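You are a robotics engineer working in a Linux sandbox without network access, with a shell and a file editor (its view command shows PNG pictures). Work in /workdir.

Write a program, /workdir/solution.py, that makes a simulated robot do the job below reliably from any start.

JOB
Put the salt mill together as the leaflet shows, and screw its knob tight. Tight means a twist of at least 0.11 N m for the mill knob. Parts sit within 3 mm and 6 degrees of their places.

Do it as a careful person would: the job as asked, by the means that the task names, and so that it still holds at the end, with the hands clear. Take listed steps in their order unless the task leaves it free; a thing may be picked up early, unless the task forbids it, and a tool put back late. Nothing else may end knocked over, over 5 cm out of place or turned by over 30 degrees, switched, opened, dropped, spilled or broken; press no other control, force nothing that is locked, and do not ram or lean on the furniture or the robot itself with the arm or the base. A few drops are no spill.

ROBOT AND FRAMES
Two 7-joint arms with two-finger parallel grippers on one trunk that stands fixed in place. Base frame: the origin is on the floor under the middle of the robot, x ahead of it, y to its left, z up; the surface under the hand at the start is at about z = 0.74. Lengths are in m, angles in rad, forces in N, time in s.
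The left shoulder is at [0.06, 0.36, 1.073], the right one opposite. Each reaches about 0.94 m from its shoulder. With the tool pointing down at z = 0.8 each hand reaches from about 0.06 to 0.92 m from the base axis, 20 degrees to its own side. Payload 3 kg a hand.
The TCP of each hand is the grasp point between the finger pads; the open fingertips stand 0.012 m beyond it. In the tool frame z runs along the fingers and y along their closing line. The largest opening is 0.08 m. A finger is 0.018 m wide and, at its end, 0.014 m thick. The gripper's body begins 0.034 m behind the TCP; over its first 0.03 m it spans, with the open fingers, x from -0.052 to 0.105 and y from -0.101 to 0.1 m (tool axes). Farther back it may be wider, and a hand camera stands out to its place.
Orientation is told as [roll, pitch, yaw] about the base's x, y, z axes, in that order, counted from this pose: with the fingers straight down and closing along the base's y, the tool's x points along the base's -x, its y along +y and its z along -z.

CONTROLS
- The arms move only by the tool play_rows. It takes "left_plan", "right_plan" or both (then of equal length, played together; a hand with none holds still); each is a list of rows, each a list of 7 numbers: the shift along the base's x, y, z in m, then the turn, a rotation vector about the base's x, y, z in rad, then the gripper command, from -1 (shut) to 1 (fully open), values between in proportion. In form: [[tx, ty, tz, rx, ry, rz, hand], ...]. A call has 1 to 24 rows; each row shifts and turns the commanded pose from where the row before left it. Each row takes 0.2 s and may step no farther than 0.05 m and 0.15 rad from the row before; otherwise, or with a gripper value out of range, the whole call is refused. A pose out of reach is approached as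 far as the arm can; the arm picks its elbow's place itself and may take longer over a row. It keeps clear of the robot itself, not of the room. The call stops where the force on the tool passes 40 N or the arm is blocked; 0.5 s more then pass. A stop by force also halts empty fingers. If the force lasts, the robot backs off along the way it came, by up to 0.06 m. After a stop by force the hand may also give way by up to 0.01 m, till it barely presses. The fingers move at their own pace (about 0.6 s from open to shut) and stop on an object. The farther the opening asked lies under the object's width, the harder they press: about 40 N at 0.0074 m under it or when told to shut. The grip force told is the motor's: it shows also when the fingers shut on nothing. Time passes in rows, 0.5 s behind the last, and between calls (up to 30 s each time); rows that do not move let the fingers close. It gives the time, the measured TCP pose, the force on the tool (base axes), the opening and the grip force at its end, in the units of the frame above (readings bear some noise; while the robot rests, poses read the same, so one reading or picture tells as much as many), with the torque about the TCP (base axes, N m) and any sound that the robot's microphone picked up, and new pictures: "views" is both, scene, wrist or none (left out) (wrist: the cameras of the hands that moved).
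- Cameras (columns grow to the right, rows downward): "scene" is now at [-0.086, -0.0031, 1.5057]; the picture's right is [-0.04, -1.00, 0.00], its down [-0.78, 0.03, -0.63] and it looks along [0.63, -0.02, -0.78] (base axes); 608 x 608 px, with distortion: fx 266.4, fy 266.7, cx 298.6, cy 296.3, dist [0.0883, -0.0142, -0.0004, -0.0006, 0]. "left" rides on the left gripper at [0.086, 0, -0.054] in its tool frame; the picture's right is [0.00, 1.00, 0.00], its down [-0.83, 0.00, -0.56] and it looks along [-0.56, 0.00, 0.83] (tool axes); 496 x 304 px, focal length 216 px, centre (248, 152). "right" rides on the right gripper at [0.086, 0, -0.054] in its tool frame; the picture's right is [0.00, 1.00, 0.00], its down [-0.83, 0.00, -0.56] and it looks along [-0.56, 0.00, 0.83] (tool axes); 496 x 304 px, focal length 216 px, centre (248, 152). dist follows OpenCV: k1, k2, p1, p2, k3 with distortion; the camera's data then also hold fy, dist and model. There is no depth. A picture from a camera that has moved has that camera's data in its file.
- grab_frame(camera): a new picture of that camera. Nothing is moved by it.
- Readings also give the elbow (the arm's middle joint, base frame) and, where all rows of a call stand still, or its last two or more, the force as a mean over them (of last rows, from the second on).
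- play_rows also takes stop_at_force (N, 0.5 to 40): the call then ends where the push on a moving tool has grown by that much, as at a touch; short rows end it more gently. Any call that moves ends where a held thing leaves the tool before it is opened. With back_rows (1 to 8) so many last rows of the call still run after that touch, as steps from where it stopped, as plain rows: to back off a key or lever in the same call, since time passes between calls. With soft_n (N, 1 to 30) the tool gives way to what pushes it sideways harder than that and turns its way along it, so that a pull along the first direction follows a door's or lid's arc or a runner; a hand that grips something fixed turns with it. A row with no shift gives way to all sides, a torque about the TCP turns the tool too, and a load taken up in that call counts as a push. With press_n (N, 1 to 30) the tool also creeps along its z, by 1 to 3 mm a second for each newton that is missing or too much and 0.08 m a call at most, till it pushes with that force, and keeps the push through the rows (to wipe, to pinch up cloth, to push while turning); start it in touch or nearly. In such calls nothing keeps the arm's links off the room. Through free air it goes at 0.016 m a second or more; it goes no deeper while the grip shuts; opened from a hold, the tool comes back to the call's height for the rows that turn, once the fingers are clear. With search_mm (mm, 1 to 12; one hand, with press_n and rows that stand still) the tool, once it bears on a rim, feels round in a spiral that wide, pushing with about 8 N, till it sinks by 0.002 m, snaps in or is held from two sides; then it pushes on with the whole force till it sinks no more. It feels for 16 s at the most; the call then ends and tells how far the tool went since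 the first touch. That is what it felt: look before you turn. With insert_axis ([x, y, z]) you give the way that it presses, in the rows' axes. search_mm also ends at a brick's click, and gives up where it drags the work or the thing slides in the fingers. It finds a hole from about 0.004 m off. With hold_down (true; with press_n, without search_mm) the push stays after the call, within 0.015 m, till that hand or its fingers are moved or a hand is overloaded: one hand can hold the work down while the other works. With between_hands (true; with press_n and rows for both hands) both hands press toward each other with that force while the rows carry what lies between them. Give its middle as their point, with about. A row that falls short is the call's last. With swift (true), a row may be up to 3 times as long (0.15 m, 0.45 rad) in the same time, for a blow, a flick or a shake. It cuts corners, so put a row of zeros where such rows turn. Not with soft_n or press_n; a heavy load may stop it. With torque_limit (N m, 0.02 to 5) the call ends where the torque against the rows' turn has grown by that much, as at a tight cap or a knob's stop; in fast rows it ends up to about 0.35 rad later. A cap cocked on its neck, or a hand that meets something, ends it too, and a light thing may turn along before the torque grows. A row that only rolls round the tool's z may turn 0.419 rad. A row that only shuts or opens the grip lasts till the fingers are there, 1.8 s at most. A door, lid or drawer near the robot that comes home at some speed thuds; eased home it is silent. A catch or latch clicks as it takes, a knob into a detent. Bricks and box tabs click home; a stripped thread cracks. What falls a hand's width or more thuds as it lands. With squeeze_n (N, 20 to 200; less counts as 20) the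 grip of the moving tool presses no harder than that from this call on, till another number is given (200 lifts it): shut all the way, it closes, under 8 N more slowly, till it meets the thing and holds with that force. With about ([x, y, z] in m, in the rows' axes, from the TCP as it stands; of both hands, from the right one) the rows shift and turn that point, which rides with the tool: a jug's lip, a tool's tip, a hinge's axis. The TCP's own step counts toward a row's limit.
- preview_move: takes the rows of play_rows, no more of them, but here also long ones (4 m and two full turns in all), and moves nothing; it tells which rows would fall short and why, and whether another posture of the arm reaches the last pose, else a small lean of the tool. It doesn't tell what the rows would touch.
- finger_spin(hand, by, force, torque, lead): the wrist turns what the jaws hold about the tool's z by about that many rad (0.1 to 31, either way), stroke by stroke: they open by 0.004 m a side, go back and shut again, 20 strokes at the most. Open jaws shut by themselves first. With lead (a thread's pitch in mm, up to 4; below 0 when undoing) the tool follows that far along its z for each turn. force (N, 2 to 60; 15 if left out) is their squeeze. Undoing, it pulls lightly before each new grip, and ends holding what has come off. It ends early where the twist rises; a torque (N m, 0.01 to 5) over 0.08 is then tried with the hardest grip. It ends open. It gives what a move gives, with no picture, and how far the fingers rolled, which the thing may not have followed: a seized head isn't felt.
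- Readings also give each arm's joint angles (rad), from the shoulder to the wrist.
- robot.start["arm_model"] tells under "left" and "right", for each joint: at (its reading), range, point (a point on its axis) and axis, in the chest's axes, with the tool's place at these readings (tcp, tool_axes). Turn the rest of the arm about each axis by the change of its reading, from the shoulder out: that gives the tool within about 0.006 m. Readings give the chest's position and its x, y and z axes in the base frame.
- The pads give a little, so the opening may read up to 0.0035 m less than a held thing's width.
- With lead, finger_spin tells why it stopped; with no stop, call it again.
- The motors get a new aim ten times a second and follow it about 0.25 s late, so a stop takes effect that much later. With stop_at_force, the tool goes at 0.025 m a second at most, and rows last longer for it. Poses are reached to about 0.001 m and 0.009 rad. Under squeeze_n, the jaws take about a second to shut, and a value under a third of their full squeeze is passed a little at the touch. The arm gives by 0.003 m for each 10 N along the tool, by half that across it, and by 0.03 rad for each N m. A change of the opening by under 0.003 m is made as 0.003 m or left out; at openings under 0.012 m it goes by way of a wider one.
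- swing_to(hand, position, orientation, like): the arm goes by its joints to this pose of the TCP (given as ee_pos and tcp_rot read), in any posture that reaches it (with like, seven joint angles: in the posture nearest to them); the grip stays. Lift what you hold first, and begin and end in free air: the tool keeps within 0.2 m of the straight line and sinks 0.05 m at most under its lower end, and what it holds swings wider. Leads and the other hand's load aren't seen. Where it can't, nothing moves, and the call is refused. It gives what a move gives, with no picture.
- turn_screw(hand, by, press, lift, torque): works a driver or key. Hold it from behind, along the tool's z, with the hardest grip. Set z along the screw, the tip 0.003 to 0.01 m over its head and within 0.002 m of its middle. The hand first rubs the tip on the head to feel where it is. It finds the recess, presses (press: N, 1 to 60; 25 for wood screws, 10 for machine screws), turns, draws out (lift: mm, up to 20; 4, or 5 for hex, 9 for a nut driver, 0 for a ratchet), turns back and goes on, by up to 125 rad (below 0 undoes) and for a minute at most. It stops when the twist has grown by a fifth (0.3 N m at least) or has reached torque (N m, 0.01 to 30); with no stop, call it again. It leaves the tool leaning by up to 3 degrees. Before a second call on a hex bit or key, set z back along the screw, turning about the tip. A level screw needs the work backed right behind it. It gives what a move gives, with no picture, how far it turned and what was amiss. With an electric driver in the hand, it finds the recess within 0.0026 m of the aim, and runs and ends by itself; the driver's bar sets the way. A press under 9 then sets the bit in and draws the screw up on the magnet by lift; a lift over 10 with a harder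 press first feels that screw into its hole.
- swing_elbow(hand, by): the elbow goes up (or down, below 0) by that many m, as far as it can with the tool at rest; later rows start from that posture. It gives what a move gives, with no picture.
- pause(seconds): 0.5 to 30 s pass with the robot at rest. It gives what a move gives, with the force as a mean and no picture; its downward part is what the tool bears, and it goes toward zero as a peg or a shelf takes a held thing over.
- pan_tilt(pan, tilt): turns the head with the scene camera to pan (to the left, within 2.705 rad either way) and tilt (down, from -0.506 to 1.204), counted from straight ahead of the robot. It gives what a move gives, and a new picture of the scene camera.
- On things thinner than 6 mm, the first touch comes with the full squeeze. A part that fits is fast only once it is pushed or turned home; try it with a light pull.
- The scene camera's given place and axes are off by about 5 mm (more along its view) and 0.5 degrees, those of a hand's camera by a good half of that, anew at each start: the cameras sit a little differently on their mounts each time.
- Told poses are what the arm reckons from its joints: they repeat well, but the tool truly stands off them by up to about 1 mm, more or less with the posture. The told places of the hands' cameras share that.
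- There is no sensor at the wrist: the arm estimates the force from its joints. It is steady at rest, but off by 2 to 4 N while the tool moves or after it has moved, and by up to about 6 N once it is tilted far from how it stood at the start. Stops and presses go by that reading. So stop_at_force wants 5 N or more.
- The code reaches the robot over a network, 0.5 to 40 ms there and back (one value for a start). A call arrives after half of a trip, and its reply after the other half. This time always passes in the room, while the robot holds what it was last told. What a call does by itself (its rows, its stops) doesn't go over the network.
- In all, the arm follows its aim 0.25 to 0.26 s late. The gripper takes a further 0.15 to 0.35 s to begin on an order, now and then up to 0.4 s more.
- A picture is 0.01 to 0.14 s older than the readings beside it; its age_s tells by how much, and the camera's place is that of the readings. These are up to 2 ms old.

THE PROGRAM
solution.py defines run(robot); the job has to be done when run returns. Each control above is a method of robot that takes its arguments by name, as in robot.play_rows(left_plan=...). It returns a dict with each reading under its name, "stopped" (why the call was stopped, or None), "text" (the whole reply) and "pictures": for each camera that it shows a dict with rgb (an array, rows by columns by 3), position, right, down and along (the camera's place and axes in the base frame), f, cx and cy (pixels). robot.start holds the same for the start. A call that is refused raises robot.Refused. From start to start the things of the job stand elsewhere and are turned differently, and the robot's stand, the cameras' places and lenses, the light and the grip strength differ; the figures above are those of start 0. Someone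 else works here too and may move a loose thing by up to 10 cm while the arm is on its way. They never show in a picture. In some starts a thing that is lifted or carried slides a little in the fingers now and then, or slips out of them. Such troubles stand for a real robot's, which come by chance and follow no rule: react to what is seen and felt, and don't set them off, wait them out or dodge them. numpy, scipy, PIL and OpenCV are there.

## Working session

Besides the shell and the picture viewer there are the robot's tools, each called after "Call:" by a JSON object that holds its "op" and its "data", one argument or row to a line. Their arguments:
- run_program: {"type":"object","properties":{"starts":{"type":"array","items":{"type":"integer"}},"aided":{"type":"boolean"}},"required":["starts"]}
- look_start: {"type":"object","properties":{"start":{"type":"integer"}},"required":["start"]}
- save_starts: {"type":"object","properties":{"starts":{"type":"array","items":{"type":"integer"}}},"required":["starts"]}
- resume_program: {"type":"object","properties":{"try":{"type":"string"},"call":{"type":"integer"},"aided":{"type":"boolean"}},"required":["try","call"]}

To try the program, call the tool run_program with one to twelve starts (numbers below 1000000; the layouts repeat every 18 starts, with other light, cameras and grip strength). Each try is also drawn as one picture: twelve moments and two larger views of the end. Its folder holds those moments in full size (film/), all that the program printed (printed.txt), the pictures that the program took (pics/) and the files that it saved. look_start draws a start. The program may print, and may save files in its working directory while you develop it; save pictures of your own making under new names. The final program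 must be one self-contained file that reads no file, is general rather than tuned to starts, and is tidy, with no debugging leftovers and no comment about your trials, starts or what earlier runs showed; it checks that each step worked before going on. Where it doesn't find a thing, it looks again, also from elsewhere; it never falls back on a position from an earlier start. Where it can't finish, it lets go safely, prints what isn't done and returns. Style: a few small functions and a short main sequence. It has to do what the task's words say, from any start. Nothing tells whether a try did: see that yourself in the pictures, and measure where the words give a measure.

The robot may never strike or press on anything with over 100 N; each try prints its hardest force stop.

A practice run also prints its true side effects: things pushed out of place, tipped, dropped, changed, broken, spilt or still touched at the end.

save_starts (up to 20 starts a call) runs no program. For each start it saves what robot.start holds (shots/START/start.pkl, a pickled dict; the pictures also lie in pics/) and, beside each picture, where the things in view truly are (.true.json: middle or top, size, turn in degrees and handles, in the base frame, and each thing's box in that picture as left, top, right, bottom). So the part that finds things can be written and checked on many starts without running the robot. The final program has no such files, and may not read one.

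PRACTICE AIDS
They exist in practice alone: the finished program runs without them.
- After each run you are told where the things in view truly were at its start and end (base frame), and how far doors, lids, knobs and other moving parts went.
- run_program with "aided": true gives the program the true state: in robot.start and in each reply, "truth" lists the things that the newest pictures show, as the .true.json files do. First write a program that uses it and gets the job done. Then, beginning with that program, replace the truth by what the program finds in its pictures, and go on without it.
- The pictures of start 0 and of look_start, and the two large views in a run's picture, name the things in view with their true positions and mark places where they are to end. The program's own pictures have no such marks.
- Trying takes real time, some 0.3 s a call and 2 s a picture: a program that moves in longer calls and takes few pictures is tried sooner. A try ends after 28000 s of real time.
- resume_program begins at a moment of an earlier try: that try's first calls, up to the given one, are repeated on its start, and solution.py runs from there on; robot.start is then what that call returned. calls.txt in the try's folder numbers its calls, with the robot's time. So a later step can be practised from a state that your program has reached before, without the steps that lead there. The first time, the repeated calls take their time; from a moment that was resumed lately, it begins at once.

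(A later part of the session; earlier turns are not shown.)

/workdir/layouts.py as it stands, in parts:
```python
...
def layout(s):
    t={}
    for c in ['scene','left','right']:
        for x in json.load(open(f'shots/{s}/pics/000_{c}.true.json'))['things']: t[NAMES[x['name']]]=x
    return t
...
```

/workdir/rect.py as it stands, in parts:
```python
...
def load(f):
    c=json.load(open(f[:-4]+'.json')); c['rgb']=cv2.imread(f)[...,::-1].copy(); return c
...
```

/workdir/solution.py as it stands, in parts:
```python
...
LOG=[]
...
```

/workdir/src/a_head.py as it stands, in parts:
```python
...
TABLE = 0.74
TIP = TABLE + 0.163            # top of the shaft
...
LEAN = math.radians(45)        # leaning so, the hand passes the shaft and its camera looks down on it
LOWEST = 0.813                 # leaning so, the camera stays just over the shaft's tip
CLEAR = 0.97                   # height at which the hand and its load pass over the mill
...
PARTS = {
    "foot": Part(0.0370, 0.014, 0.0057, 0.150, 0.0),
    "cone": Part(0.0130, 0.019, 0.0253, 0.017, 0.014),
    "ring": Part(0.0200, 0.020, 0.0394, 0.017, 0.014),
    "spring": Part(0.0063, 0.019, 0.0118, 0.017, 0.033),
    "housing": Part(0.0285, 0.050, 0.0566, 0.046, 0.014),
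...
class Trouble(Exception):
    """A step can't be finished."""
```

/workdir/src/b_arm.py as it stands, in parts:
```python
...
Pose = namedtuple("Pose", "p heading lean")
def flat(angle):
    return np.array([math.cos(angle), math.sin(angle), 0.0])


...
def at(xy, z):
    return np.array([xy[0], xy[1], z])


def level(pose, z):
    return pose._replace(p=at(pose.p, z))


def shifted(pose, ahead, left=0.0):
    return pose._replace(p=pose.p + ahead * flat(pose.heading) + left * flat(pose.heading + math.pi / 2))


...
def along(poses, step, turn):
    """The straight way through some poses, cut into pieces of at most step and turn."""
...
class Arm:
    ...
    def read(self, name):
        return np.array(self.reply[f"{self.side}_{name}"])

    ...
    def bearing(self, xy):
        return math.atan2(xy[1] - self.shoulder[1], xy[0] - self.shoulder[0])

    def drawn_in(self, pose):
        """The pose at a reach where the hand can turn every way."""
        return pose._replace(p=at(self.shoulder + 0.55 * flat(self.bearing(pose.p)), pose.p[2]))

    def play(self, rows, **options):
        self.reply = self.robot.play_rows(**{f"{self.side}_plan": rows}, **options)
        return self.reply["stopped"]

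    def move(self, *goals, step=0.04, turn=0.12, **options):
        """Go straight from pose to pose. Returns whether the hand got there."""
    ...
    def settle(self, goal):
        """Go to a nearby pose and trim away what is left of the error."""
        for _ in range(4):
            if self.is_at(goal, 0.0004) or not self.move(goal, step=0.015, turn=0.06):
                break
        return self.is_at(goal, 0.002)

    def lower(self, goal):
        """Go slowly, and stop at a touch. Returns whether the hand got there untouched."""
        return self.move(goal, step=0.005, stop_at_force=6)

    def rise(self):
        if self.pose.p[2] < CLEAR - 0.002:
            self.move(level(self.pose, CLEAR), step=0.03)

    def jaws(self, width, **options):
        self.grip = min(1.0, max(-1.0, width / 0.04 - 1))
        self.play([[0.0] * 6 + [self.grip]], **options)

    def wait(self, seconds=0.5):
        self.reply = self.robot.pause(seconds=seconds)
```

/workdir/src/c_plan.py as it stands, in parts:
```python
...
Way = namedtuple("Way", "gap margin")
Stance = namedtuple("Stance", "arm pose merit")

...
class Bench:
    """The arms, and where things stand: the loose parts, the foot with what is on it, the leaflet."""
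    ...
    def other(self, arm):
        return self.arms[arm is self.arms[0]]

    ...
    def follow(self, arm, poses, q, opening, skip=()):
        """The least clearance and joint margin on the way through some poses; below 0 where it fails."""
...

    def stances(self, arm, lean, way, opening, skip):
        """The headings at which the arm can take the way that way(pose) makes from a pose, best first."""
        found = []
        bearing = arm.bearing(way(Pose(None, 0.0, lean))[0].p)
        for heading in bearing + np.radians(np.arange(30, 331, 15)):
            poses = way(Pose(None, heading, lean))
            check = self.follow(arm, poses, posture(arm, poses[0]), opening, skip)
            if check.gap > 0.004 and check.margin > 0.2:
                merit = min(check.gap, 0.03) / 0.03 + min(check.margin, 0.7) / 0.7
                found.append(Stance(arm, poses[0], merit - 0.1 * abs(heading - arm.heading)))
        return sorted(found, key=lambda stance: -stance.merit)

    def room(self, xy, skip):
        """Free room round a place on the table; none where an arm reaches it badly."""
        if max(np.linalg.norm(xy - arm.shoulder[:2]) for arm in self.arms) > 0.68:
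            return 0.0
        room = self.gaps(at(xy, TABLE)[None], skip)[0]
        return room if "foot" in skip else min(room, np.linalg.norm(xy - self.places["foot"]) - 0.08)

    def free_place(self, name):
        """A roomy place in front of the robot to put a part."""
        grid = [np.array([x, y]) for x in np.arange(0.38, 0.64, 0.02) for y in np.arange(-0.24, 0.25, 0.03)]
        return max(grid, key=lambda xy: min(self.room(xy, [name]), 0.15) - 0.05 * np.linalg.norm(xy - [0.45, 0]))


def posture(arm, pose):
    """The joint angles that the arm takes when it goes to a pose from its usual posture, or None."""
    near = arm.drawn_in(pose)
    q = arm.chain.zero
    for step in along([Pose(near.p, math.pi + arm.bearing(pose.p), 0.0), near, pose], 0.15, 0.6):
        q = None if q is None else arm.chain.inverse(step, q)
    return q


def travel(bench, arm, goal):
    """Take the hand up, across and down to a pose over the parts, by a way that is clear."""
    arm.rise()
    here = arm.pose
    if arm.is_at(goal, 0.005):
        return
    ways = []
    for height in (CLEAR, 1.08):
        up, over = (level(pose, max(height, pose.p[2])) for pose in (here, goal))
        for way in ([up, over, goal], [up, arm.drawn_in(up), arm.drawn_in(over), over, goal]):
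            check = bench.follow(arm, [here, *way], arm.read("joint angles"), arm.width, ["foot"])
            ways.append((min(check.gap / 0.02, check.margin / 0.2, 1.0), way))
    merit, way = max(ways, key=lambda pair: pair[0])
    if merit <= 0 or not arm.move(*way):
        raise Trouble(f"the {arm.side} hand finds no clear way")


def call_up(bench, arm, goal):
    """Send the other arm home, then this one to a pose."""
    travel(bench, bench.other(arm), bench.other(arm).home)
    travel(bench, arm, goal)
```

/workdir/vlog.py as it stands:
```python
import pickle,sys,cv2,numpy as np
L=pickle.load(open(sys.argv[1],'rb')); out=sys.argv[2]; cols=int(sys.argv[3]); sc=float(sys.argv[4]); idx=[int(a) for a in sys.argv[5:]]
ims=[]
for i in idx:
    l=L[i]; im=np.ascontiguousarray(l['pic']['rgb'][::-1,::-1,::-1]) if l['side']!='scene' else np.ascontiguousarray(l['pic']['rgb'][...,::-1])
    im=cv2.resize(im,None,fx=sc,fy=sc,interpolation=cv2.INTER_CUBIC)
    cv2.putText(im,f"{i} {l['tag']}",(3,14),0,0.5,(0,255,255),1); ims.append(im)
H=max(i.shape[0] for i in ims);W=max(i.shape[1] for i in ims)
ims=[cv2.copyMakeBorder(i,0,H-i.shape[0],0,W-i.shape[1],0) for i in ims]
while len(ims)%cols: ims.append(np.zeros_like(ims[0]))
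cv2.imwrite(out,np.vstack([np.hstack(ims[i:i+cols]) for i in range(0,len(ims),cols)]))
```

```bash
cd /workdir && python - <<'E'
s=open('src/c_plan.py').read()
a=s.index('    def stances('); b=s.index('    def room(')
s=s[:a]+'''    def stance(self, arms, xy, lean, way, opening, skip):
        """The best arm and heading to work at a place, or None. The way is a list of (ahead, z, turn)."""
        found = []
        for arm, angle in itertools.product(arms, np.radians(np.arange(30, 331, 15))):
            heading = arm.bearing(xy) + angle
            poses = [shifted(Pose(at(xy, z), heading + turn, lean), ahead) for ahead, z, turn in way]
            check = self.follow(arm, poses, posture(arm, poses[0]), opening, skip)
            if check.gap > 0.004 and check.margin > 0.2:
                merit = min(check.gap, 0.03) / 0.03 + min(check.margin, 0.7) / 0.7
                found.append((merit - 0.1 * abs(heading - arm.heading), Stance(arm, poses[0])))
        return max(found, key=lambda pair: pair[0], default=(0, None))[1]

'''+s[b:]
s=s.replace('Stance = namedtuple("Stance", "arm pose merit")','Stance = namedtuple("Stance", "arm pose")')
s=s.replace('''    """The joint angles that the arm takes when it goes to a pose from its usual posture, or None."""
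''','''    """The joint angles that the arm takes when it goes to a pose from its usual posture, or None."""
    if np.linalg.norm(pose.p - arm.shoulder) > 0.98:
        return None
''')
open('src/c_plan.py','w').write(s)
E
cat > src/e_job.py <<'E'
# ---------------------------------------------------------------- the steps of the job

STEEP = math.radians(68)       # leaning so, the hand gets all the way down beside the shaft
LEVEL = math.radians(82)


def opening(name):
    return min(0.08, PARTS[name].width + 0.027)


def holds(arm, name):
    return abs(arm.width - PARTS[name].width) < 0.002


def approach(bench, name, leans):
    """Bring a hand over a loose part and look where it stands now. Returns the stance to grasp it, or None."""
    part, believed = PARTS[name], bench.places[name]
    way = [(0, CLEAR, 0), (0, TABLE + part.grasp, 0)]
    stances = (bench.stance(bench.arms, believed, lean, way, opening(name), [name]) for lean in leans)
    arm, pose = next(filter(None, stances), (None, None))
    if arm is None:
        raise Trouble(f"no hand can get at the {name}")
    call_up(bench, arm, pose)
    arm.jaws(opening(name))
    for z in (CLEAR, TABLE + max(part.height, part.grasp) + 0.04):
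        arm.move(pose._replace(p=at(bench.places[name], z)))
        if not sight(bench, arm, name):
            return None
        grasp = pose._replace(p=at(bench.places[name], TABLE + part.grasp))
        check = bench.follow(arm, [arm.pose, grasp], arm.read("joint angles"), opening(name), [name])
        if np.linalg.norm(bench.places[name] - believed) > 0.015 or check.gap < 0.002:
            return None
    return Stance(arm, grasp)


def pick(bench, name, leans):
    """Lift a loose part, leaning as the first of the leans that has room. Returns the arm that holds it."""
    for _ in range(6):
        if name not in bench.places:
            survey(bench)
        stance = approach(bench, name, leans)
        if stance is None:
            continue
        arm, grasp = stance
        arm.settle(level(grasp, max(grasp.p[2], TABLE + PARTS[name].height) + 0.02))
        if arm.lower(grasp) and arm.settle(grasp):
            arm.jaws(0, squeeze_n=25)
            arm.wait()
            dev(arm, name, "held")
            if holds(arm, name):
                arm.rise()
                dev(arm, name, "lifted")
            if holds(arm, name):
                return arm
        arm.jaws(opening(name))
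        arm.rise()
    raise Trouble(f"the {name} can't be picked up")


def let_go(arm):
    arm.jaws(arm.width + 0.016)
    arm.rise()


def put_aside(bench, arm, name):
    """Stand the held part on a free place in front of the robot."""
    place, low = bench.free_place(name), TABLE + PARTS[name].grasp
    stance = bench.stance([arm], place, arm.pose.lean, [(0, CLEAR, 0), (0, low, 0)], opening(name), [name])
    if stance is None:
        raise Trouble(f"there is no room to put the {name} down")
    travel(bench, arm, stance.pose)
    arm.move(level(stance.pose, low + 0.02))
    arm.lower(level(stance.pose, low - 0.0005))
    let_go(arm)
    bench.places[name] = place


def make_room(bench):
    """Bring the foot to where both hands can work round it."""
    for _ in range(3):
        if bench.room(bench.places["foot"], ["foot"]) > 0.10:
            return
        put_aside(bench, pick(bench, "foot", [0.0, 0.35, LEAN]), "foot")


def fetch(bench, name, lean):
    """Pick a part up at the lean that fitting it takes, by way of a free place if it stands badly for that."""
    for _ in range(3):
        arm = pick(bench, name, [lean, LEAN, 0.4, 0.0])
        if abs(arm.pose.lean - lean) < 0.05:
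            return arm
        put_aside(bench, arm, name)
    raise Trouble(f"the {name} can't be taken the right way")


def thread(bench, arm, name):
    """Lower the held part over the shaft as far as the hand can go. Returns whether it went on."""
    part = PARTS[name]
    above, seated = TIP + 0.006 + part.grasp, TABLE + part.seat + part.grasp
    low = max(LOWEST, seated - 0.002)
    way = [(-0.07, CLEAR, 0), (0, CLEAR, 0), (0, low, 0)]
    stance = bench.stance([arm], bench.places["foot"], LEAN, way, opening(name), ["foot", name])
    if stance is None:
        raise Trouble(f"no hand can bring the {name} to the shaft")
    travel(bench, arm, stance.pose)
    for _ in range(4):
        aim = aim_at_shaft(bench, arm, name, level(stance.pose, above))
        if aim is None:
            return False
        arm.settle(aim)
        arm.lower(level(aim, low))
        dev(arm, name, "down")
        if arm.pose.p[2] < max(LOWEST, seated) + 0.003:
            return True
        arm.move(aim)
    return False


def centre_cone(bench):
    """Feel that the cone is down on the square, turning it till it is, and leave it in the middle of its play."""
    way = [(0, CLEAR, 0), (0, 0.78, 0), (0, 0.78, 0.3)]
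    stance = bench.stance(bench.arms, bench.places["foot"], STEEP, way, 0.04, ["foot"])
    if stance is None:
        raise Trouble("no hand can get at the cone on the shaft")
    arm, pose = stance
    call_up(bench, arm, pose)
    arm.jaws(0.04)
    dev(arm, "cone", "steep high")
    arm.move(level(pose, 0.82))
    dev(arm, "cone", "steep mid")
    pose = pose._replace(p=at(txy("foot"), 0.787))
    arm.settle(pose)
    for _ in range(8):
        arm.jaws(0.013, squeeze_n=20)
        if arm.width < 0.015:
            break
        arm.move(pose._replace(heading=pose.heading + 0.3), turn=0.05)
        arm.jaws(0.035)
        arm.settle(pose)
        dev(arm, "cone", "turned")
    else:
        raise Trouble("the cone doesn't go down on its square")
    arm.jaws(0.035)
    pose = level(pose, 0.78)
    arm.settle(pose)
    arm.jaws(0, squeeze_n=20)
    dev(arm, "cone", "steep held")
    arm.move(pose._replace(heading=pose.heading + 0.3), turn=0.05)
    dev(arm, "cone", "steep turned")
    arm.settle(pose._replace(heading=pose.heading + 0.18))
    let_go(arm)
    dev(arm, "cone", "steep done")


def fit(bench, name):
    """Put one part on the shaft and see that it sits."""
    for _ in range(4):
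        arm = fetch(bench, name, LEAN)
        if thread(bench, arm, name):
            let_go(arm)
            del bench.places[name]
            bench.built.append(name)
            check_seat(bench, arm, name)
            if name == "cone":
                centre_cone(bench)
            return
        if holds(arm, name):
            put_aside(bench, arm, name)
        else:
            dev(arm, name, "lost")
            arm.jaws(0.08)
            survey(bench)
    raise Trouble(f"the {name} doesn't go on the shaft")


def steady(bench, arm):
    """Hold the mill by its housing and press it on the table."""
    way = [(-0.09, CLEAR, 0), (-0.09, 0.79, 0), (-0.002, 0.79, 0)]
    pose = Pose(at(bench.places["foot"], 0.79), math.pi + arm.sign * 1.7, LEVEL)
    arm.jaws(0.08)
    travel(bench, arm, shifted(level(pose, CLEAR), -0.09))
    dev(arm, "head", "holder high")
    arm.move(shifted(level(pose, 0.83), -0.09))
    dev(arm, "head", "holder mid")
    pose = pose._replace(p=at(txy("foot"), 0.792))
    arm.move(shifted(pose, -0.09), shifted(pose, -0.02))
    arm.settle(shifted(pose, -0.002))
    arm.jaws(0, squeeze_n=40)
    arm.wait()
    arm.play([[0.0] * 6 + [arm.grip]] * 10, press_n=15, insert_axis=[0, 0, -1], hold_down=True)
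    dev(arm, "head", "holder holds")


def twist(arm):
    """The torque about the tool's z, as a mean."""
    arm.wait(1.5)
    return arm.read("ft_torque")[2]


def screw_knob(bench):
    arm = fetch(bench, "knob", 0.0)
    holder = bench.other(arm)
    travel(bench, arm, arm.home)
    steady(bench, holder)
    way = [(0.03, CLEAR, 0), (0, 0.907, -1.0), (0, 0.907, 1.0)]
    stance = bench.stance([arm], bench.places["foot"], 0.0, way, 0.04, ["foot", "knob"])
    travel(bench, arm, stance.pose)
    aim = aim_at_shaft(bench, arm, "knob", level(stance.pose, TIP + 0.006 + PARTS["knob"].grasp))
    arm.settle(aim)
    arm.lower(level(aim, 0.910))
    arm.wait()
    dev(arm, "knob", "down")
    for k in range(8):
        arm.reply = arm.robot.finger_spin(hand=arm.side, by=31, force=15, torque=0.2, lead=1)
        print("   ", extra(arm.reply))
        arm.grip = arm.width / 0.04 - 1
        dev(arm, "knob", "spun")
        if TRUTH["knob"]["foot_top_z"][0] < 0.8925 and "twist" in arm.reply["text"] and k > 0:
            break
    t0 = twist(arm)
    arm.jaws(0, squeeze_n=30)
    print("open", t0, "shut", twist(arm), arm.width)
    for k in range(4):
        arm.move(arm.pose._replace(heading=arm.pose.heading - 0.1))
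        print("turned", twist(arm), arm.pose.heading, arm.width)
        dev(arm, "knob", "turned")
    arm.jaws(0.045)
    print("open", twist(arm))
    arm.rise()
    dev(arm, "knob", "done")
    travel(bench, arm, arm.home)
    holder.jaws(0.08)
    holder.move(shifted(holder.pose, -0.09))
    dev(holder, "knob", "holder off")


def run(robot):
    bench = Bench(robot)
    try:
        survey(bench)
        make_room(bench)
        for name in list(PARTS)[1:-1]:
            fit(bench, name)
        screw_knob(bench)
        for arm in bench.arms:
            travel(bench, arm, arm.home)
    except Trouble as trouble:
        print("Not done:", trouble)
    finally:
        dump()
E
cat > src/d_aid.py <<'E'
NAMES={'mill foot':'foot','grinding cone':'cone','grinding ring':'ring','mill spring':'spring','mill housing':'housing','clear barrel':'barrel','barrel plate':'plate','mill head':'head','mill knob':'knob','salt mill leaflet':'card'}
TRUTH={}; LOG=[]
def note(o):
    seen=[]
    for x in o.get('truth') or []:
        if x['name'] in NAMES: TRUTH[NAMES[x['name']]]=x; seen.append(NAMES[x['name']])
    return seen
def snap(arm,name,tag=''):
    o=arm.robot.grab_frame(camera=arm.side); seen=note(o)
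    LOG.append(dict(tag=tag,name=name,side=arm.side,pic=o['pictures'][arm.side],truth=dict(TRUTH),seen=seen,tcp=arm.pose.p,axes=arm.axes,width=arm.width,heading=arm.pose.heading,lean=arm.pose.lean,clock=arm.reply['clock']))
    return seen
def dump():
    import pickle; pickle.dump(LOG,open('log.pkl','wb'))
def txy(n): return np.array(TRUTH[n]['centre'][:2])
def extra(o): return [l for l in o['text'].split('\n') if not l.startswith(('left','right','chest','head p'))]
def dev(arm,name,tag):
    seen=snap(arm,name,tag); x=TRUTH[name]; p=arm.pose; d=txy(name)-p.p[:2]; h=flat(p.heading)[:2]; F=TRUTH['foot']
    print(f"{len(LOG)-1} {arm.reply['clock']:.0f}s {name} {tag} {arm.side[0]} h{math.degrees(p.heading):.0f} z{p.p[2]:.4f} w{arm.width:.4f} off({1e3*d@h:.1f},{1e3*(h[0]*d[1]-h[1]*d[0]):.1f},{1e3*(p.p[2]-x['foot_top_z'][0]):.0f}) bot{x['foot_top_z'][0]} t{x['tilt']} y{x['yaw']:.0f} foot{F['centre'][:2]} y{F['yaw']:.0f} t{F['tilt']}",'' if name in seen else 'UNSEEN',*[e[:80] for e in extra(arm.reply)[1:]])
def update(bench,seen):
    for n in seen:
        if n=='card':
            a=math.radians(TRUTH[n]['yaw']+90); bench.card=(*(txy('card')-0.0965*flat(a)[:2]),a)
        elif n not in bench.built:
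            if n in bench.places and np.linalg.norm(bench.places[n]-txy(n))>0.005: print('MOVED',n,bench.places[n],txy(n),TRUTH[n]['tilt'])
            bench.places[n]=txy(n)
def survey(bench):
    for arm in bench.arms:
        for y in (0.27,0.0):
            call_up(bench,arm,Pose(np.array([0.6,y*arm.sign-0.09,1.1]),math.pi+arm.sign*math.pi/2,math.radians(34)))
            update(bench,snap(arm,'','survey'))
    if bench.card is None:
        arm=bench.arms[1]; arm.move(Pose(np.array([0.6,-0.1,1.15]),1.0,math.radians(60))); update(bench,snap(arm,'','card'))
        update(bench,note(arm.robot.grab_frame(camera='scene')))
    if bench.card is None: print('no card'); bench.card=(max(p[0]+0.03 for p in bench.places.values() if abs(p[1]+0.1)<0.2),-0.1,0)
    print('card',bench.card,[n for n in PARTS if n not in bench.places])
def sight(bench,arm,name):
    seen=snap(arm,name,'high' if arm.pose.p[2]>0.96 else 'hover'); update(bench,seen)
    if TRUTH[name]['tilt']>10: raise Trouble(f'{name} lies: {TRUTH[name]}')
    return True
def aim_at_shaft(bench,arm,name,pose):
    dev(arm,name,'arrived')
    if not holds(arm,name): return None
    bench.places['foot']=txy('foot')
    base=pose._replace(p=at(txy('foot'),pose.p[2]))
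    for tag,a,l in ((('ahead',0.02,0),('left',0.0,0.04),('right',0.0,-0.04)) if name=='knob' else (('left',-0.035,0.06),('right',-0.035,-0.06),('ahead',-0.07,0))):
        arm.move(shifted(base,a,l)); arm.wait(); snap(arm,name,tag)
    off=txy(name)-arm.pose.p[:2]
    if not holds(arm,name): return None
    if np.linalg.norm(off)<0.0012: off*=0
    else: dev(arm,name,'OFFSET')
    return base._replace(p=at(txy('foot')-off,pose.p[2]))
def check_seat(bench,arm,name):
    base=arm.pose._replace(p=at(txy('foot'),0.93))
    arm.move(shifted(base,-0.07)); dev(arm,name,'check')
    arm.move(level(shifted(base,-0.11),max(0.83,TABLE+PARTS[name].seat+PARTS[name].height+0.02))); snap(arm,name,'check low')
    if abs(TRUTH[name]['foot_top_z'][0]-TABLE-PARTS[name].seat)>0.0025 and name!='cone': raise Trouble(f'{name} not seated {TRUTH[name]}')


E
cat src/a_head.py src/b_arm.py src/c_plan.py src/d_aid.py src/e_job.py > solution.py; python -c "import solution"
```

```text
(no output)
```

Call:
{"op": "run_program", "data": {
  "starts": [17,3],
  "aided": true
}}

```text
start 17: the program ran to its end; ended at 410 s after 382 calls; force stops 0; side effects: none; picture: runs/015_start17/film.png
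truly, at the start (base frame, m): mill foot middle [0.765, -0.317, 0.821], turned -87.0 degrees; grinding cone middle [0.685, 0.069, 0.749], turned 146.0 degrees; grinding ring middle [0.54, -0.353, 0.75], turned -78.0 degrees; mill spring middle [0.668, -0.267, 0.749], turned -52.0 degrees; mill housing middle [0.657, -0.348, 0.765], turned -140.0 degrees; clear barrel middle [0.566, -0.049, 0.77], turned 96.0 degrees; barrel plate middle [0.53, -0.17, 0.747], turned -47.0 degrees; mill head middle [0.557, 0.168, 0.753], turned 8.0 degrees; mill knob middle [0.613, -0.201, 0.749], turned 75.0 degrees; salt mill leaflet middle [0.889, -0.026, 0.873], turned -80.0 degrees
truly, at the end (base frame, m): mill foot middle [0.399, 0.029, 0.821], turned -38.0 degrees; grinding cone middle [0.399, 0.028, 0.763], turned 143.0 degrees; grinding ring middle [0.399, 0.029, 0.764], turned -71.0 degrees; mill spring middle [0.399, 0.029, 0.782], turned -56.0 degrees; mill housing middle [0.399, 0.028, 0.779], turned -136.0 degrees; clear barrel middle [0.399, 0.028, 0.827], turned 91.0 degrees; barrel plate middle [0.528, -0.172, 0.747], turned -46.0 degrees; mill head middle [0.557, 0.168, 0.753], turned 8.0 degrees; mill knob middle [0.613, -0.201, 0.749], turned 75.0 degrees; salt mill leaflet middle [0.889, -0.026, 0.873], turned -80.0 degrees; pourer block middle [0.555, 0.78, 0.751], turned -90.0 degrees
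954 t0 y-72 foot[0.399, 0.029] y-38 t0 
32 151s ring down r h304 z0.8134 w0.0390 off(-0.4,0.3,16) bot0.797 t0 y-72 foot[0.399, 0.029] y-38 t0 
33 155s ring check r h304 z0.9303 w0.0550 off(70.7,-0.3,176) bot0.754 t0 y-71 foot[0.399, 0.029] y-38 t0 
37 176s spring held r h219 z0.7571 w0.0125 off(-0.4,0.6,16) bot0.741 t0 y-52 foot[0.399, 0.029] y-38 t0 
38 178s spring lifted r h219 z0.9695 w0.0125 off(0.7,0.7,17) bot0.953 t0 y-52 foot[0.399, 0.029] y-38 t0 
39 181s spring arrived r h214 z0.9709 w0.0125 off(-0.4,0.8,17) bot0.954 t1 y-57 foot[0.399, 0.029] y-38 t0 
43 198s spring down r h214 z0.8116 w0.0125 off(-0.1,0.8,17) bot0.795 t1 y-56 foot[0.399, 0.029] y-38 t0 
44 202s spring check r h214 z0.9298 w0.0285 off(70.2,0.5,157) bot0.773 t0 y-56 foot[0.399, 0.029] y-38 t0 
48 220s housing held r h211 z0.7857 w0.0560 off(-0.7,0.4,46) bot0.74 t0 y-139 foot[0.399, 0.029] y-38 t0 
49 222s housing lifted r h211 z0.9693 w0.0560 off(0.3,0.4,46) bot0.923 t0 y-139 foot[0.399, 0.029] y-38 t0 
50 225s housing arrived r h214 z0.9696 w0.0560 off(-0.1,0.6,46) bot0.924 t1 y-136 foot[0.399, 0.029] y-38 t0 
54 242s housing down r h214 z0.8132 w0.0560 off(-0.2,0.6,46) bot0.767 t0 y-136 foot[0.399, 0.029] y-38 t0 
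55 246s housing check r h214 z0.9300 w0.0720 off(70.6,0.8,176) bot0.754 t0 y-136 foot[0.399, 0.029] y-38 t0 
59 271s barrel held l h216 z0.7900 w0.0475 off(0.3,0.2,50) bot0.74 t0 y96 foot[0.399, 0.029] y-38 t0 
60 273s barrel lifted l h216 z0.9695 w0.0475 off(0.1,0.8,50) bot0.919 t0 y96 foot[0.399, 0.029] y-38 t0 
61 275s barrel arrived l h211 z0.9706 w0.0475 off(0.7,0.3,50) bot0.921 t0 y91 foot[0.399, 0.029] y-38 t0 
65 289s barrel down l h211 z0.8467 w0.0475 off(0.2,0.3,50) bot0.797 t0 y91 foot[0.399, 0.029] y-38 t0 
66 292s barrel check l h211 z0.9297 w0.0635 off(70.3,1.3,133) bot0.797 t0 y91 foot[0.399, 0.029] y-38 t0 
70 320s plate held r h292 z0.7566 w0.0485 off(1.2,-0.0,17) bot0.74 t0 y-46 foot[0.399, 0.029] y-38 t0 
73 338s plate held r h292 z0.7567 w0.0485 off(-0.0,-0.3,17) bot0.74 t0 y-45 foot[0.399, 0.029] y-38 t0 
76 355s plate held r h292 z0.7569 w0.0485 off(0.5,-0.2,17) bot0.74 t0 y-45 foot[0.399, 0.029] y-38 t0 
79 373s plate held r h292 z0.7571 w0.0485 off(0.2,-0.3,17) bot0.74 t0 y-45 foot[0.399, 0.029] y-38 t0 
82 390s plate held r h292 z0.7574 w0.0485 off(-0.1,0.3,17) bot0.74 t0 y-45 foot[0.399, 0.029] y-38 t0 
85 407s plate held r h292 z0.7570 w0.0485 off(0.4,-0.4,17) bot0.74 t0 y-46 foot[0.399, 0.029] y-38 t0 
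Not done: the plate can't be picked up

start 3: the program ran to its end; ended at 242 s after 206 calls; force stops 0; side effects: none; picture: runs/015_start3/film.png
truly, at the start (base frame, m): mill foot middle [0.617, -0.142, 0.821], turned 7.0 degrees; grinding cone middle [0.593, 0.157, 0.749], turned 98.0 degrees; grinding ring middle [0.695, -0.056, 0.75], turned -69.0 degrees; mill spring middle [0.749, -0.149, 0.749], turned -148.0 degrees; mill housing middle [0.442, -0.038, 0.765], turned -135.0 degrees; clear barrel middle [0.618, 0.071, 0.77], turned 111.0 degrees; barrel plate middle [0.676, -0.388, 0.747], turned -57.0 degrees; mill head middle [0.578, 0.311, 0.753], turned -31.0 degrees; mill knob middle [0.563, -0.037, 0.749], turned 42.0 degrees
truly, at the end (base frame, m): mill foot middle [0.421, 0.15, 0.821], turned 3.0 degrees; grinding cone middle [0.421, 0.15, 0.763], turned 95.0 degrees; grinding ring middle [0.421, 0.151, 0.764], turned -19.0 degrees; mill housing middle [0.442, -0.038, 0.765], turned -135.0 degrees; clear barrel middle [0.618, 0.071, 0.77], turned 111.0 degrees; barrel plate middle [0.676, -0.388, 0.747], turned -57.0 degrees; mill knob middle [0.563, -0.037, 0.749], turned 42.0 degrees
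card (np.float64(0.8216322498961837), np.float64(-0.1370504197774441), 0.05235987755982989) []
6 43s foot held l h213 z0.8899 w0.0058 off(0.1,-0.6,150) bot0.74 t0 y7 foot[0.617, -0.142] y7 t0 
7 44s foot lifted l h213 z0.9694 w0.0058 off(-0.3,0.7,150) bot0.819 t0 y6 foot[0.617, -0.142] y6 t0 
MOVED cone [0.593 0.157] [0.574 0.185] 0
MOVED cone [0.574 0.185] [0.559 0.206] 0
13 86s cone held r h109 z0.7564 w0.0253 off(-0.2,-0.2,16) bot0.74 t0 y95 foot[0.421, 0.15] y2 t0 
14 88s cone lifted r h109 z0.9701 w0.0253 off(0.7,0.8,17) bot0.953 t0 y95 foot[0.421, 0.15] y2 t0 
15 90s cone arrived r h130 z0.9704 w0.0253 off(0.7,0.1,16) bot0.954 t0 y116 foot[0.421, 0.15] y2 t0 
19 102s cone down r h130 z0.8139 w0.0253 off(-0.4,0.2,17) bot0.797 t1 y116 foot[0.421, 0.15] y2 t0 
20 106s cone check r h130 z0.9304 w0.0413 off(69.9,0.1,176) bot0.754 t0 y87 foot[0.421, 0.15] y2 t0 
22 119s cone steep high l h225 z0.9697 w0.0398 off(-1.1,0.1,216) bot0.754 t0 y87 foot[0.421, 0.15] y2 t0 
23 120s cone steep mid l h225 z0.8203 w0.0398 off(-0.4,-1.1,66) bot0.754 t0 y87 foot[0.421, 0.15] y2 t0 
24 131s cone steep held l h225 z0.7800 w0.0199 off(-0.8,0.1,26) bot0.754 t0 y86 foot[0.421, 0.15] y2 t0 
25 133s cone steep turned l h242 z0.7801 w0.0199 off(0.3,0.1,26) bot0.754 t0 y103 foot[0.421, 0.15] y3 t0 
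26 138s cone steep done l h235 z0.9704 w0.0359 off(0.1,-0.3,216) bot0.754 t0 y96 foot[0.421, 0.15] y3 t0 
29 162s ring held r h86 z0.7573 w0.0394 off(0.1,-0.2,17) bot0.74 t0 y-69 foot[0.421, 0.15] y3 t0 
30 164s ring lifted r h86 z0.9699 w0.0394 off(0.1,0.3,18) bot0.952 t0 y-69 foot[0.421, 0.15] y3 t0 
31 166s ring arrived r h130 z0.9709 w0.0394 off(0.1,0.2,18) bot0.953 t0 y-25 foot[0.421, 0.15] y3 t0 
35 182s ring down r h130 z0.8138 w0.0394 off(-0.2,0.3,18) bot0.796 t0 y-25 foot[0.421, 0.15] y3 t0 
36 186s ring check r h130 z0.9309 w0.0554 off(70.3,-0.2,177) bot0.754 t0 y-19 foot[0.421, 0.15] y3 t0 
40 211s spring held r h317 z0.7570 w0.0121 off(-0.3,0.6,17) bot0.74 t0 y-149 foot[0.421, 0.15] y3 t0 
41 213s spring lifted r h317 z0.9702 w0.0121 off(-0.1,-0.4,17) bot0.953 t0 y-150 foot[0.421, 0.15] y3 t0 
42 217s spring arrived r h325 z0.9697 w0.0121 off(-0.1,-0.6,17) bot0.953 t0 y-142 foot[0.421, 0.15] y3 t0 
46 232s spring down r h325 z0.8132 w0.0121 off(-0.2,0.5,17) bot0.796 t0 y-142 foot[0.421, 0.15] y3 t0 
47 237s spring check r h325 z0.9295 w0.0281 off(70.0,-0.2,156) bot0.773 t0 y-142 foot[0.421, 0.15] y3 t0 
Not done: the right hand finds no clear way
```

```bash
cd /workdir && python - <<'E'
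from layouts import layout
import collections
d=collections.defaultdict(set)
for s in range(18):
    for n,x in layout(s).items(): d[n].add(tuple(x['size']))
for n in d: print(n,d[n])
E
head -24 runs/015_start17/printed.txt; tail -5 runs/015_start3/calls.txt | cut -c1-400; python vlog.py runs/015_start17/log.pkl v/a.png 3 1.2 68 69 70; python -c "
import pickle
L=pickle.load(open('runs/015_start17/log.pkl','rb')); print(L[70]['truth']['plate'])"
```

```text
foot {(0.074, 0.074, 0.163)}
cone {(0.026, 0.026, 0.019)}
ring {(0.04, 0.04, 0.02)}
spring {(0.013, 0.013, 0.019)}
housing {(0.057, 0.057, 0.05)}
barrel {(0.048, 0.048, 0.06)}
plate {(0.053, 0.053, 0.015)}
head {(0.058, 0.058, 0.026)}
knob {(0.026, 0.026, 0.018)}
card {(0.42, 0.193, 0.265)}
card (np.float64(0.7939660518343219), np.float64(-0.042757049144858776), 0.17453292519943295) []
6 35s foot held r h108 z0.8897 w0.0057 off(-0.1,-0.2,150) bot0.74 t0 y-87 foot[0.765, -0.317] y-87 t0 
7 36s foot lifted r h108 z0.9695 w0.0057 off(-0.0,-0.1,150) bot0.82 t0 y-86 foot[0.765, -0.317] y-86 t0 
10 64s cone held r h334 z0.7567 w0.0253 off(0.5,-0.2,17) bot0.74 t0 y146 foot[0.4, 0.029] y-39 t0 
11 67s cone lifted r h335 z0.9704 w0.0250 off(0.4,-0.4,17) bot0.953 t1 y149 foot[0.4, 0.029] y-39 t0 
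12 70s cone arrived r h333 z0.9704 w0.0250 off(1.1,-0.4,17) bot0.953 t0 y150 foot[0.4, 0.029] y-39 t0 
16 85s cone down r h334 z0.8142 w0.0250 off(0.9,-0.5,17) bot0.797 t0 y151 foot[0.4, 0.029] y-39 t0 
17 89s cone check r h334 z0.9299 w0.0410 off(69.8,1.6,176) bot0.754 t0 y138 foot[0.4, 0.029] y-39 t0 
19 95s cone steep high r h334 z0.9701 w0.0410 off(-0.5,1.2,216) bot0.754 t0 y138 foot[0.4, 0.029] y-39 t0 
20 96s cone steep mid r h334 z0.8194 w0.0410 off(0.3,0.3,65) bot0.754 t0 y138 foot[0.4, 0.029] y-39 t0 
21 107s cone steep held r h334 z0.7798 w0.0190 off(-1.0,-0.0,26) bot0.754 t1 y133 foot[0.4, 0.03] y-39 t0 
22 109s cone steep turned r h350 z0.7799 w0.0190 off(-1.3,-0.2,26) bot0.754 t1 y149 foot[0.398, 0.028] y-38 t0 
23 116s cone steep done r h344 z0.9707 w0.0350 off(-0.9,0.1,217) bot0.754 t0 y143 foot[0.399, 0.029] y-38 t0 
26 130s ring held r h301 z0.7567 w0.0393 off(-0.1,-0.0,17) bot0.74 t0 y-78 foot[0.399, 0.029] y-38 t0 
27 132s ring lifted r h301 z0.9706 w0.0393 off(-0.0,-0.4,17) bot0.954 t0 y-78 foot[0.399, 0.029] y-38 t0 
28 136s ring arrived r h304 z0.9707 w0.0390 off(0.3,0.3,17) bot0.954 t0 y-72 foot[0.399, 0.029] y-38 t0 
32 151s ring down r h304 z0.8134 w0.0390 off(-0.4,0.3,16) bot0.797 t0 y-72 foot[0.399, 0.029] y-38 t0 
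33 155s ring check r h304 z0.9303 w0.0550 off(70.7,-0.3,176) bot0.754 t0 y-71 foot[0.399, 0.029] y-38 t0 
37 176s spring held r h219 z0.7571 w0.0125 off(-0.4,0.6,16) bot0.741 t0 y-52 foot[0.399, 0.029] y-38 t0 
38 178s spring lifted r h219 z0.9695 w0.0125 off(0.7,0.7,17) bot0.953 t0 y-52 foot[0.399, 0.029] y-38 t0 
39 181s spring arrived r h214 z0.9709 w0.0125 off(-0.4,0.8,17) bot0.954 t1 y-57 foot[0.399, 0.029] y-38 t0 
43 198s spring down r h214 z0.8116 w0.0125 off(-0.1,0.8,17) bot0.795 t1 y-56 foot[0.399, 0.029] y-38 t0 
44 202s spring check r h214 z0.9298 w0.0285 off(70.2,0.5,157) bot0.773 t0 y-56 foot[0.399, 0.029] y-38 t0 
48 220s housing held r h211 z0.7857 w0.0560 off(-0.7,0.4,46) bot0.74 t0 y-139 foot[0.399, 0.029] y-38 t0 
202 237.7 s play_rows
203 237.7 s grab_frame
204 239.1 s play_rows
205 239.9 s play_rows
206 241.8 s play_rows
{'name': 'barrel plate', 'centre': [0.53, -0.171, 0.748], 'size': [0.053, 0.053, 0.015], 'yaw': -46.0, 'tilt': 0, 'foot_top_z': [0.74, 0.755]}
```

View /workdir/v/a.png

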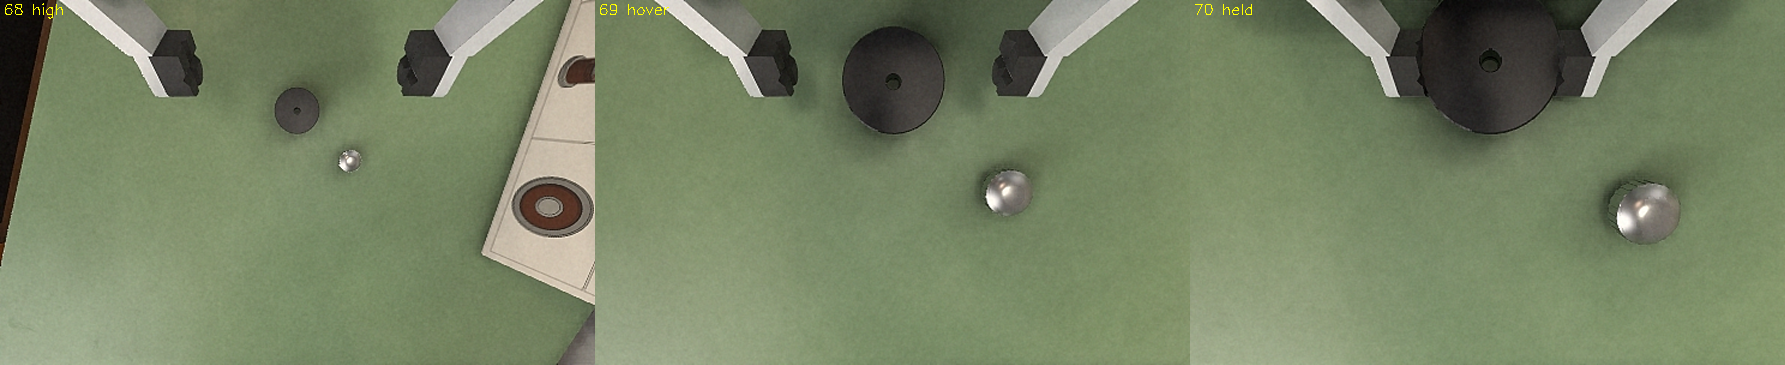

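```bash
cd /workdir && python - <<'E'
s=open('src/c_plan.py').read()
s=s.replace('''        for way in ([up, over, goal], [up, arm.drawn_in(up), arm.drawn_in(over), over, goal]):
''','''        arc = [arm.drawn_in(pose) for pose in along([up, over], 0.15, 1.0)]
        for way in ([up, over, goal], [up, *arc, over, goal]):
''')
s=s.replace('''    if merit <= 0 or not arm.move(*way):
''','''    if merit <= 0 or not arm.move(*way):
        print(merit, arm.reply["stopped"], here, goal, arm.pose, arm.read("joint angles"))
''')
open('src/c_plan.py','w').write(s)
s=open('src/a_head.py').read()
for a,b in (('0.0057','0.006'),('0.0253','0.026'),('0.0394','0.040'),('0.0118','0.013'),('0.0566','0.057'),('0.0470','0.048'),('0.0522','0.053'),('0.0565','0.058'),('0.0243','0.026')): s=s.replace(a,b)
open('src/a_head.py','w').write(s)
s=open('src/e_job.py').read()
s=s.replace("return abs(arm.width - PARTS[name].width) < 0.002","return 0.9 * PARTS[name].width - 0.002 < arm.width < PARTS[name].width + 0.001")
s=s.replace("PARTS[name].width + 0.027","PARTS[name].width + 0.026")
open('src/e_job.py','w').write(s)
E
cat > build.sh <<'E'
#!/bin/sh
cd /workdir; cat src/a_head.py src/b_arm.py src/c_plan.py src/d_aid.py src/e_job.py > solution.py; python -c "import solution"; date
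E
chmod +x build.sh; ./build.sh
```

```text
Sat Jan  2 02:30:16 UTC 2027
```

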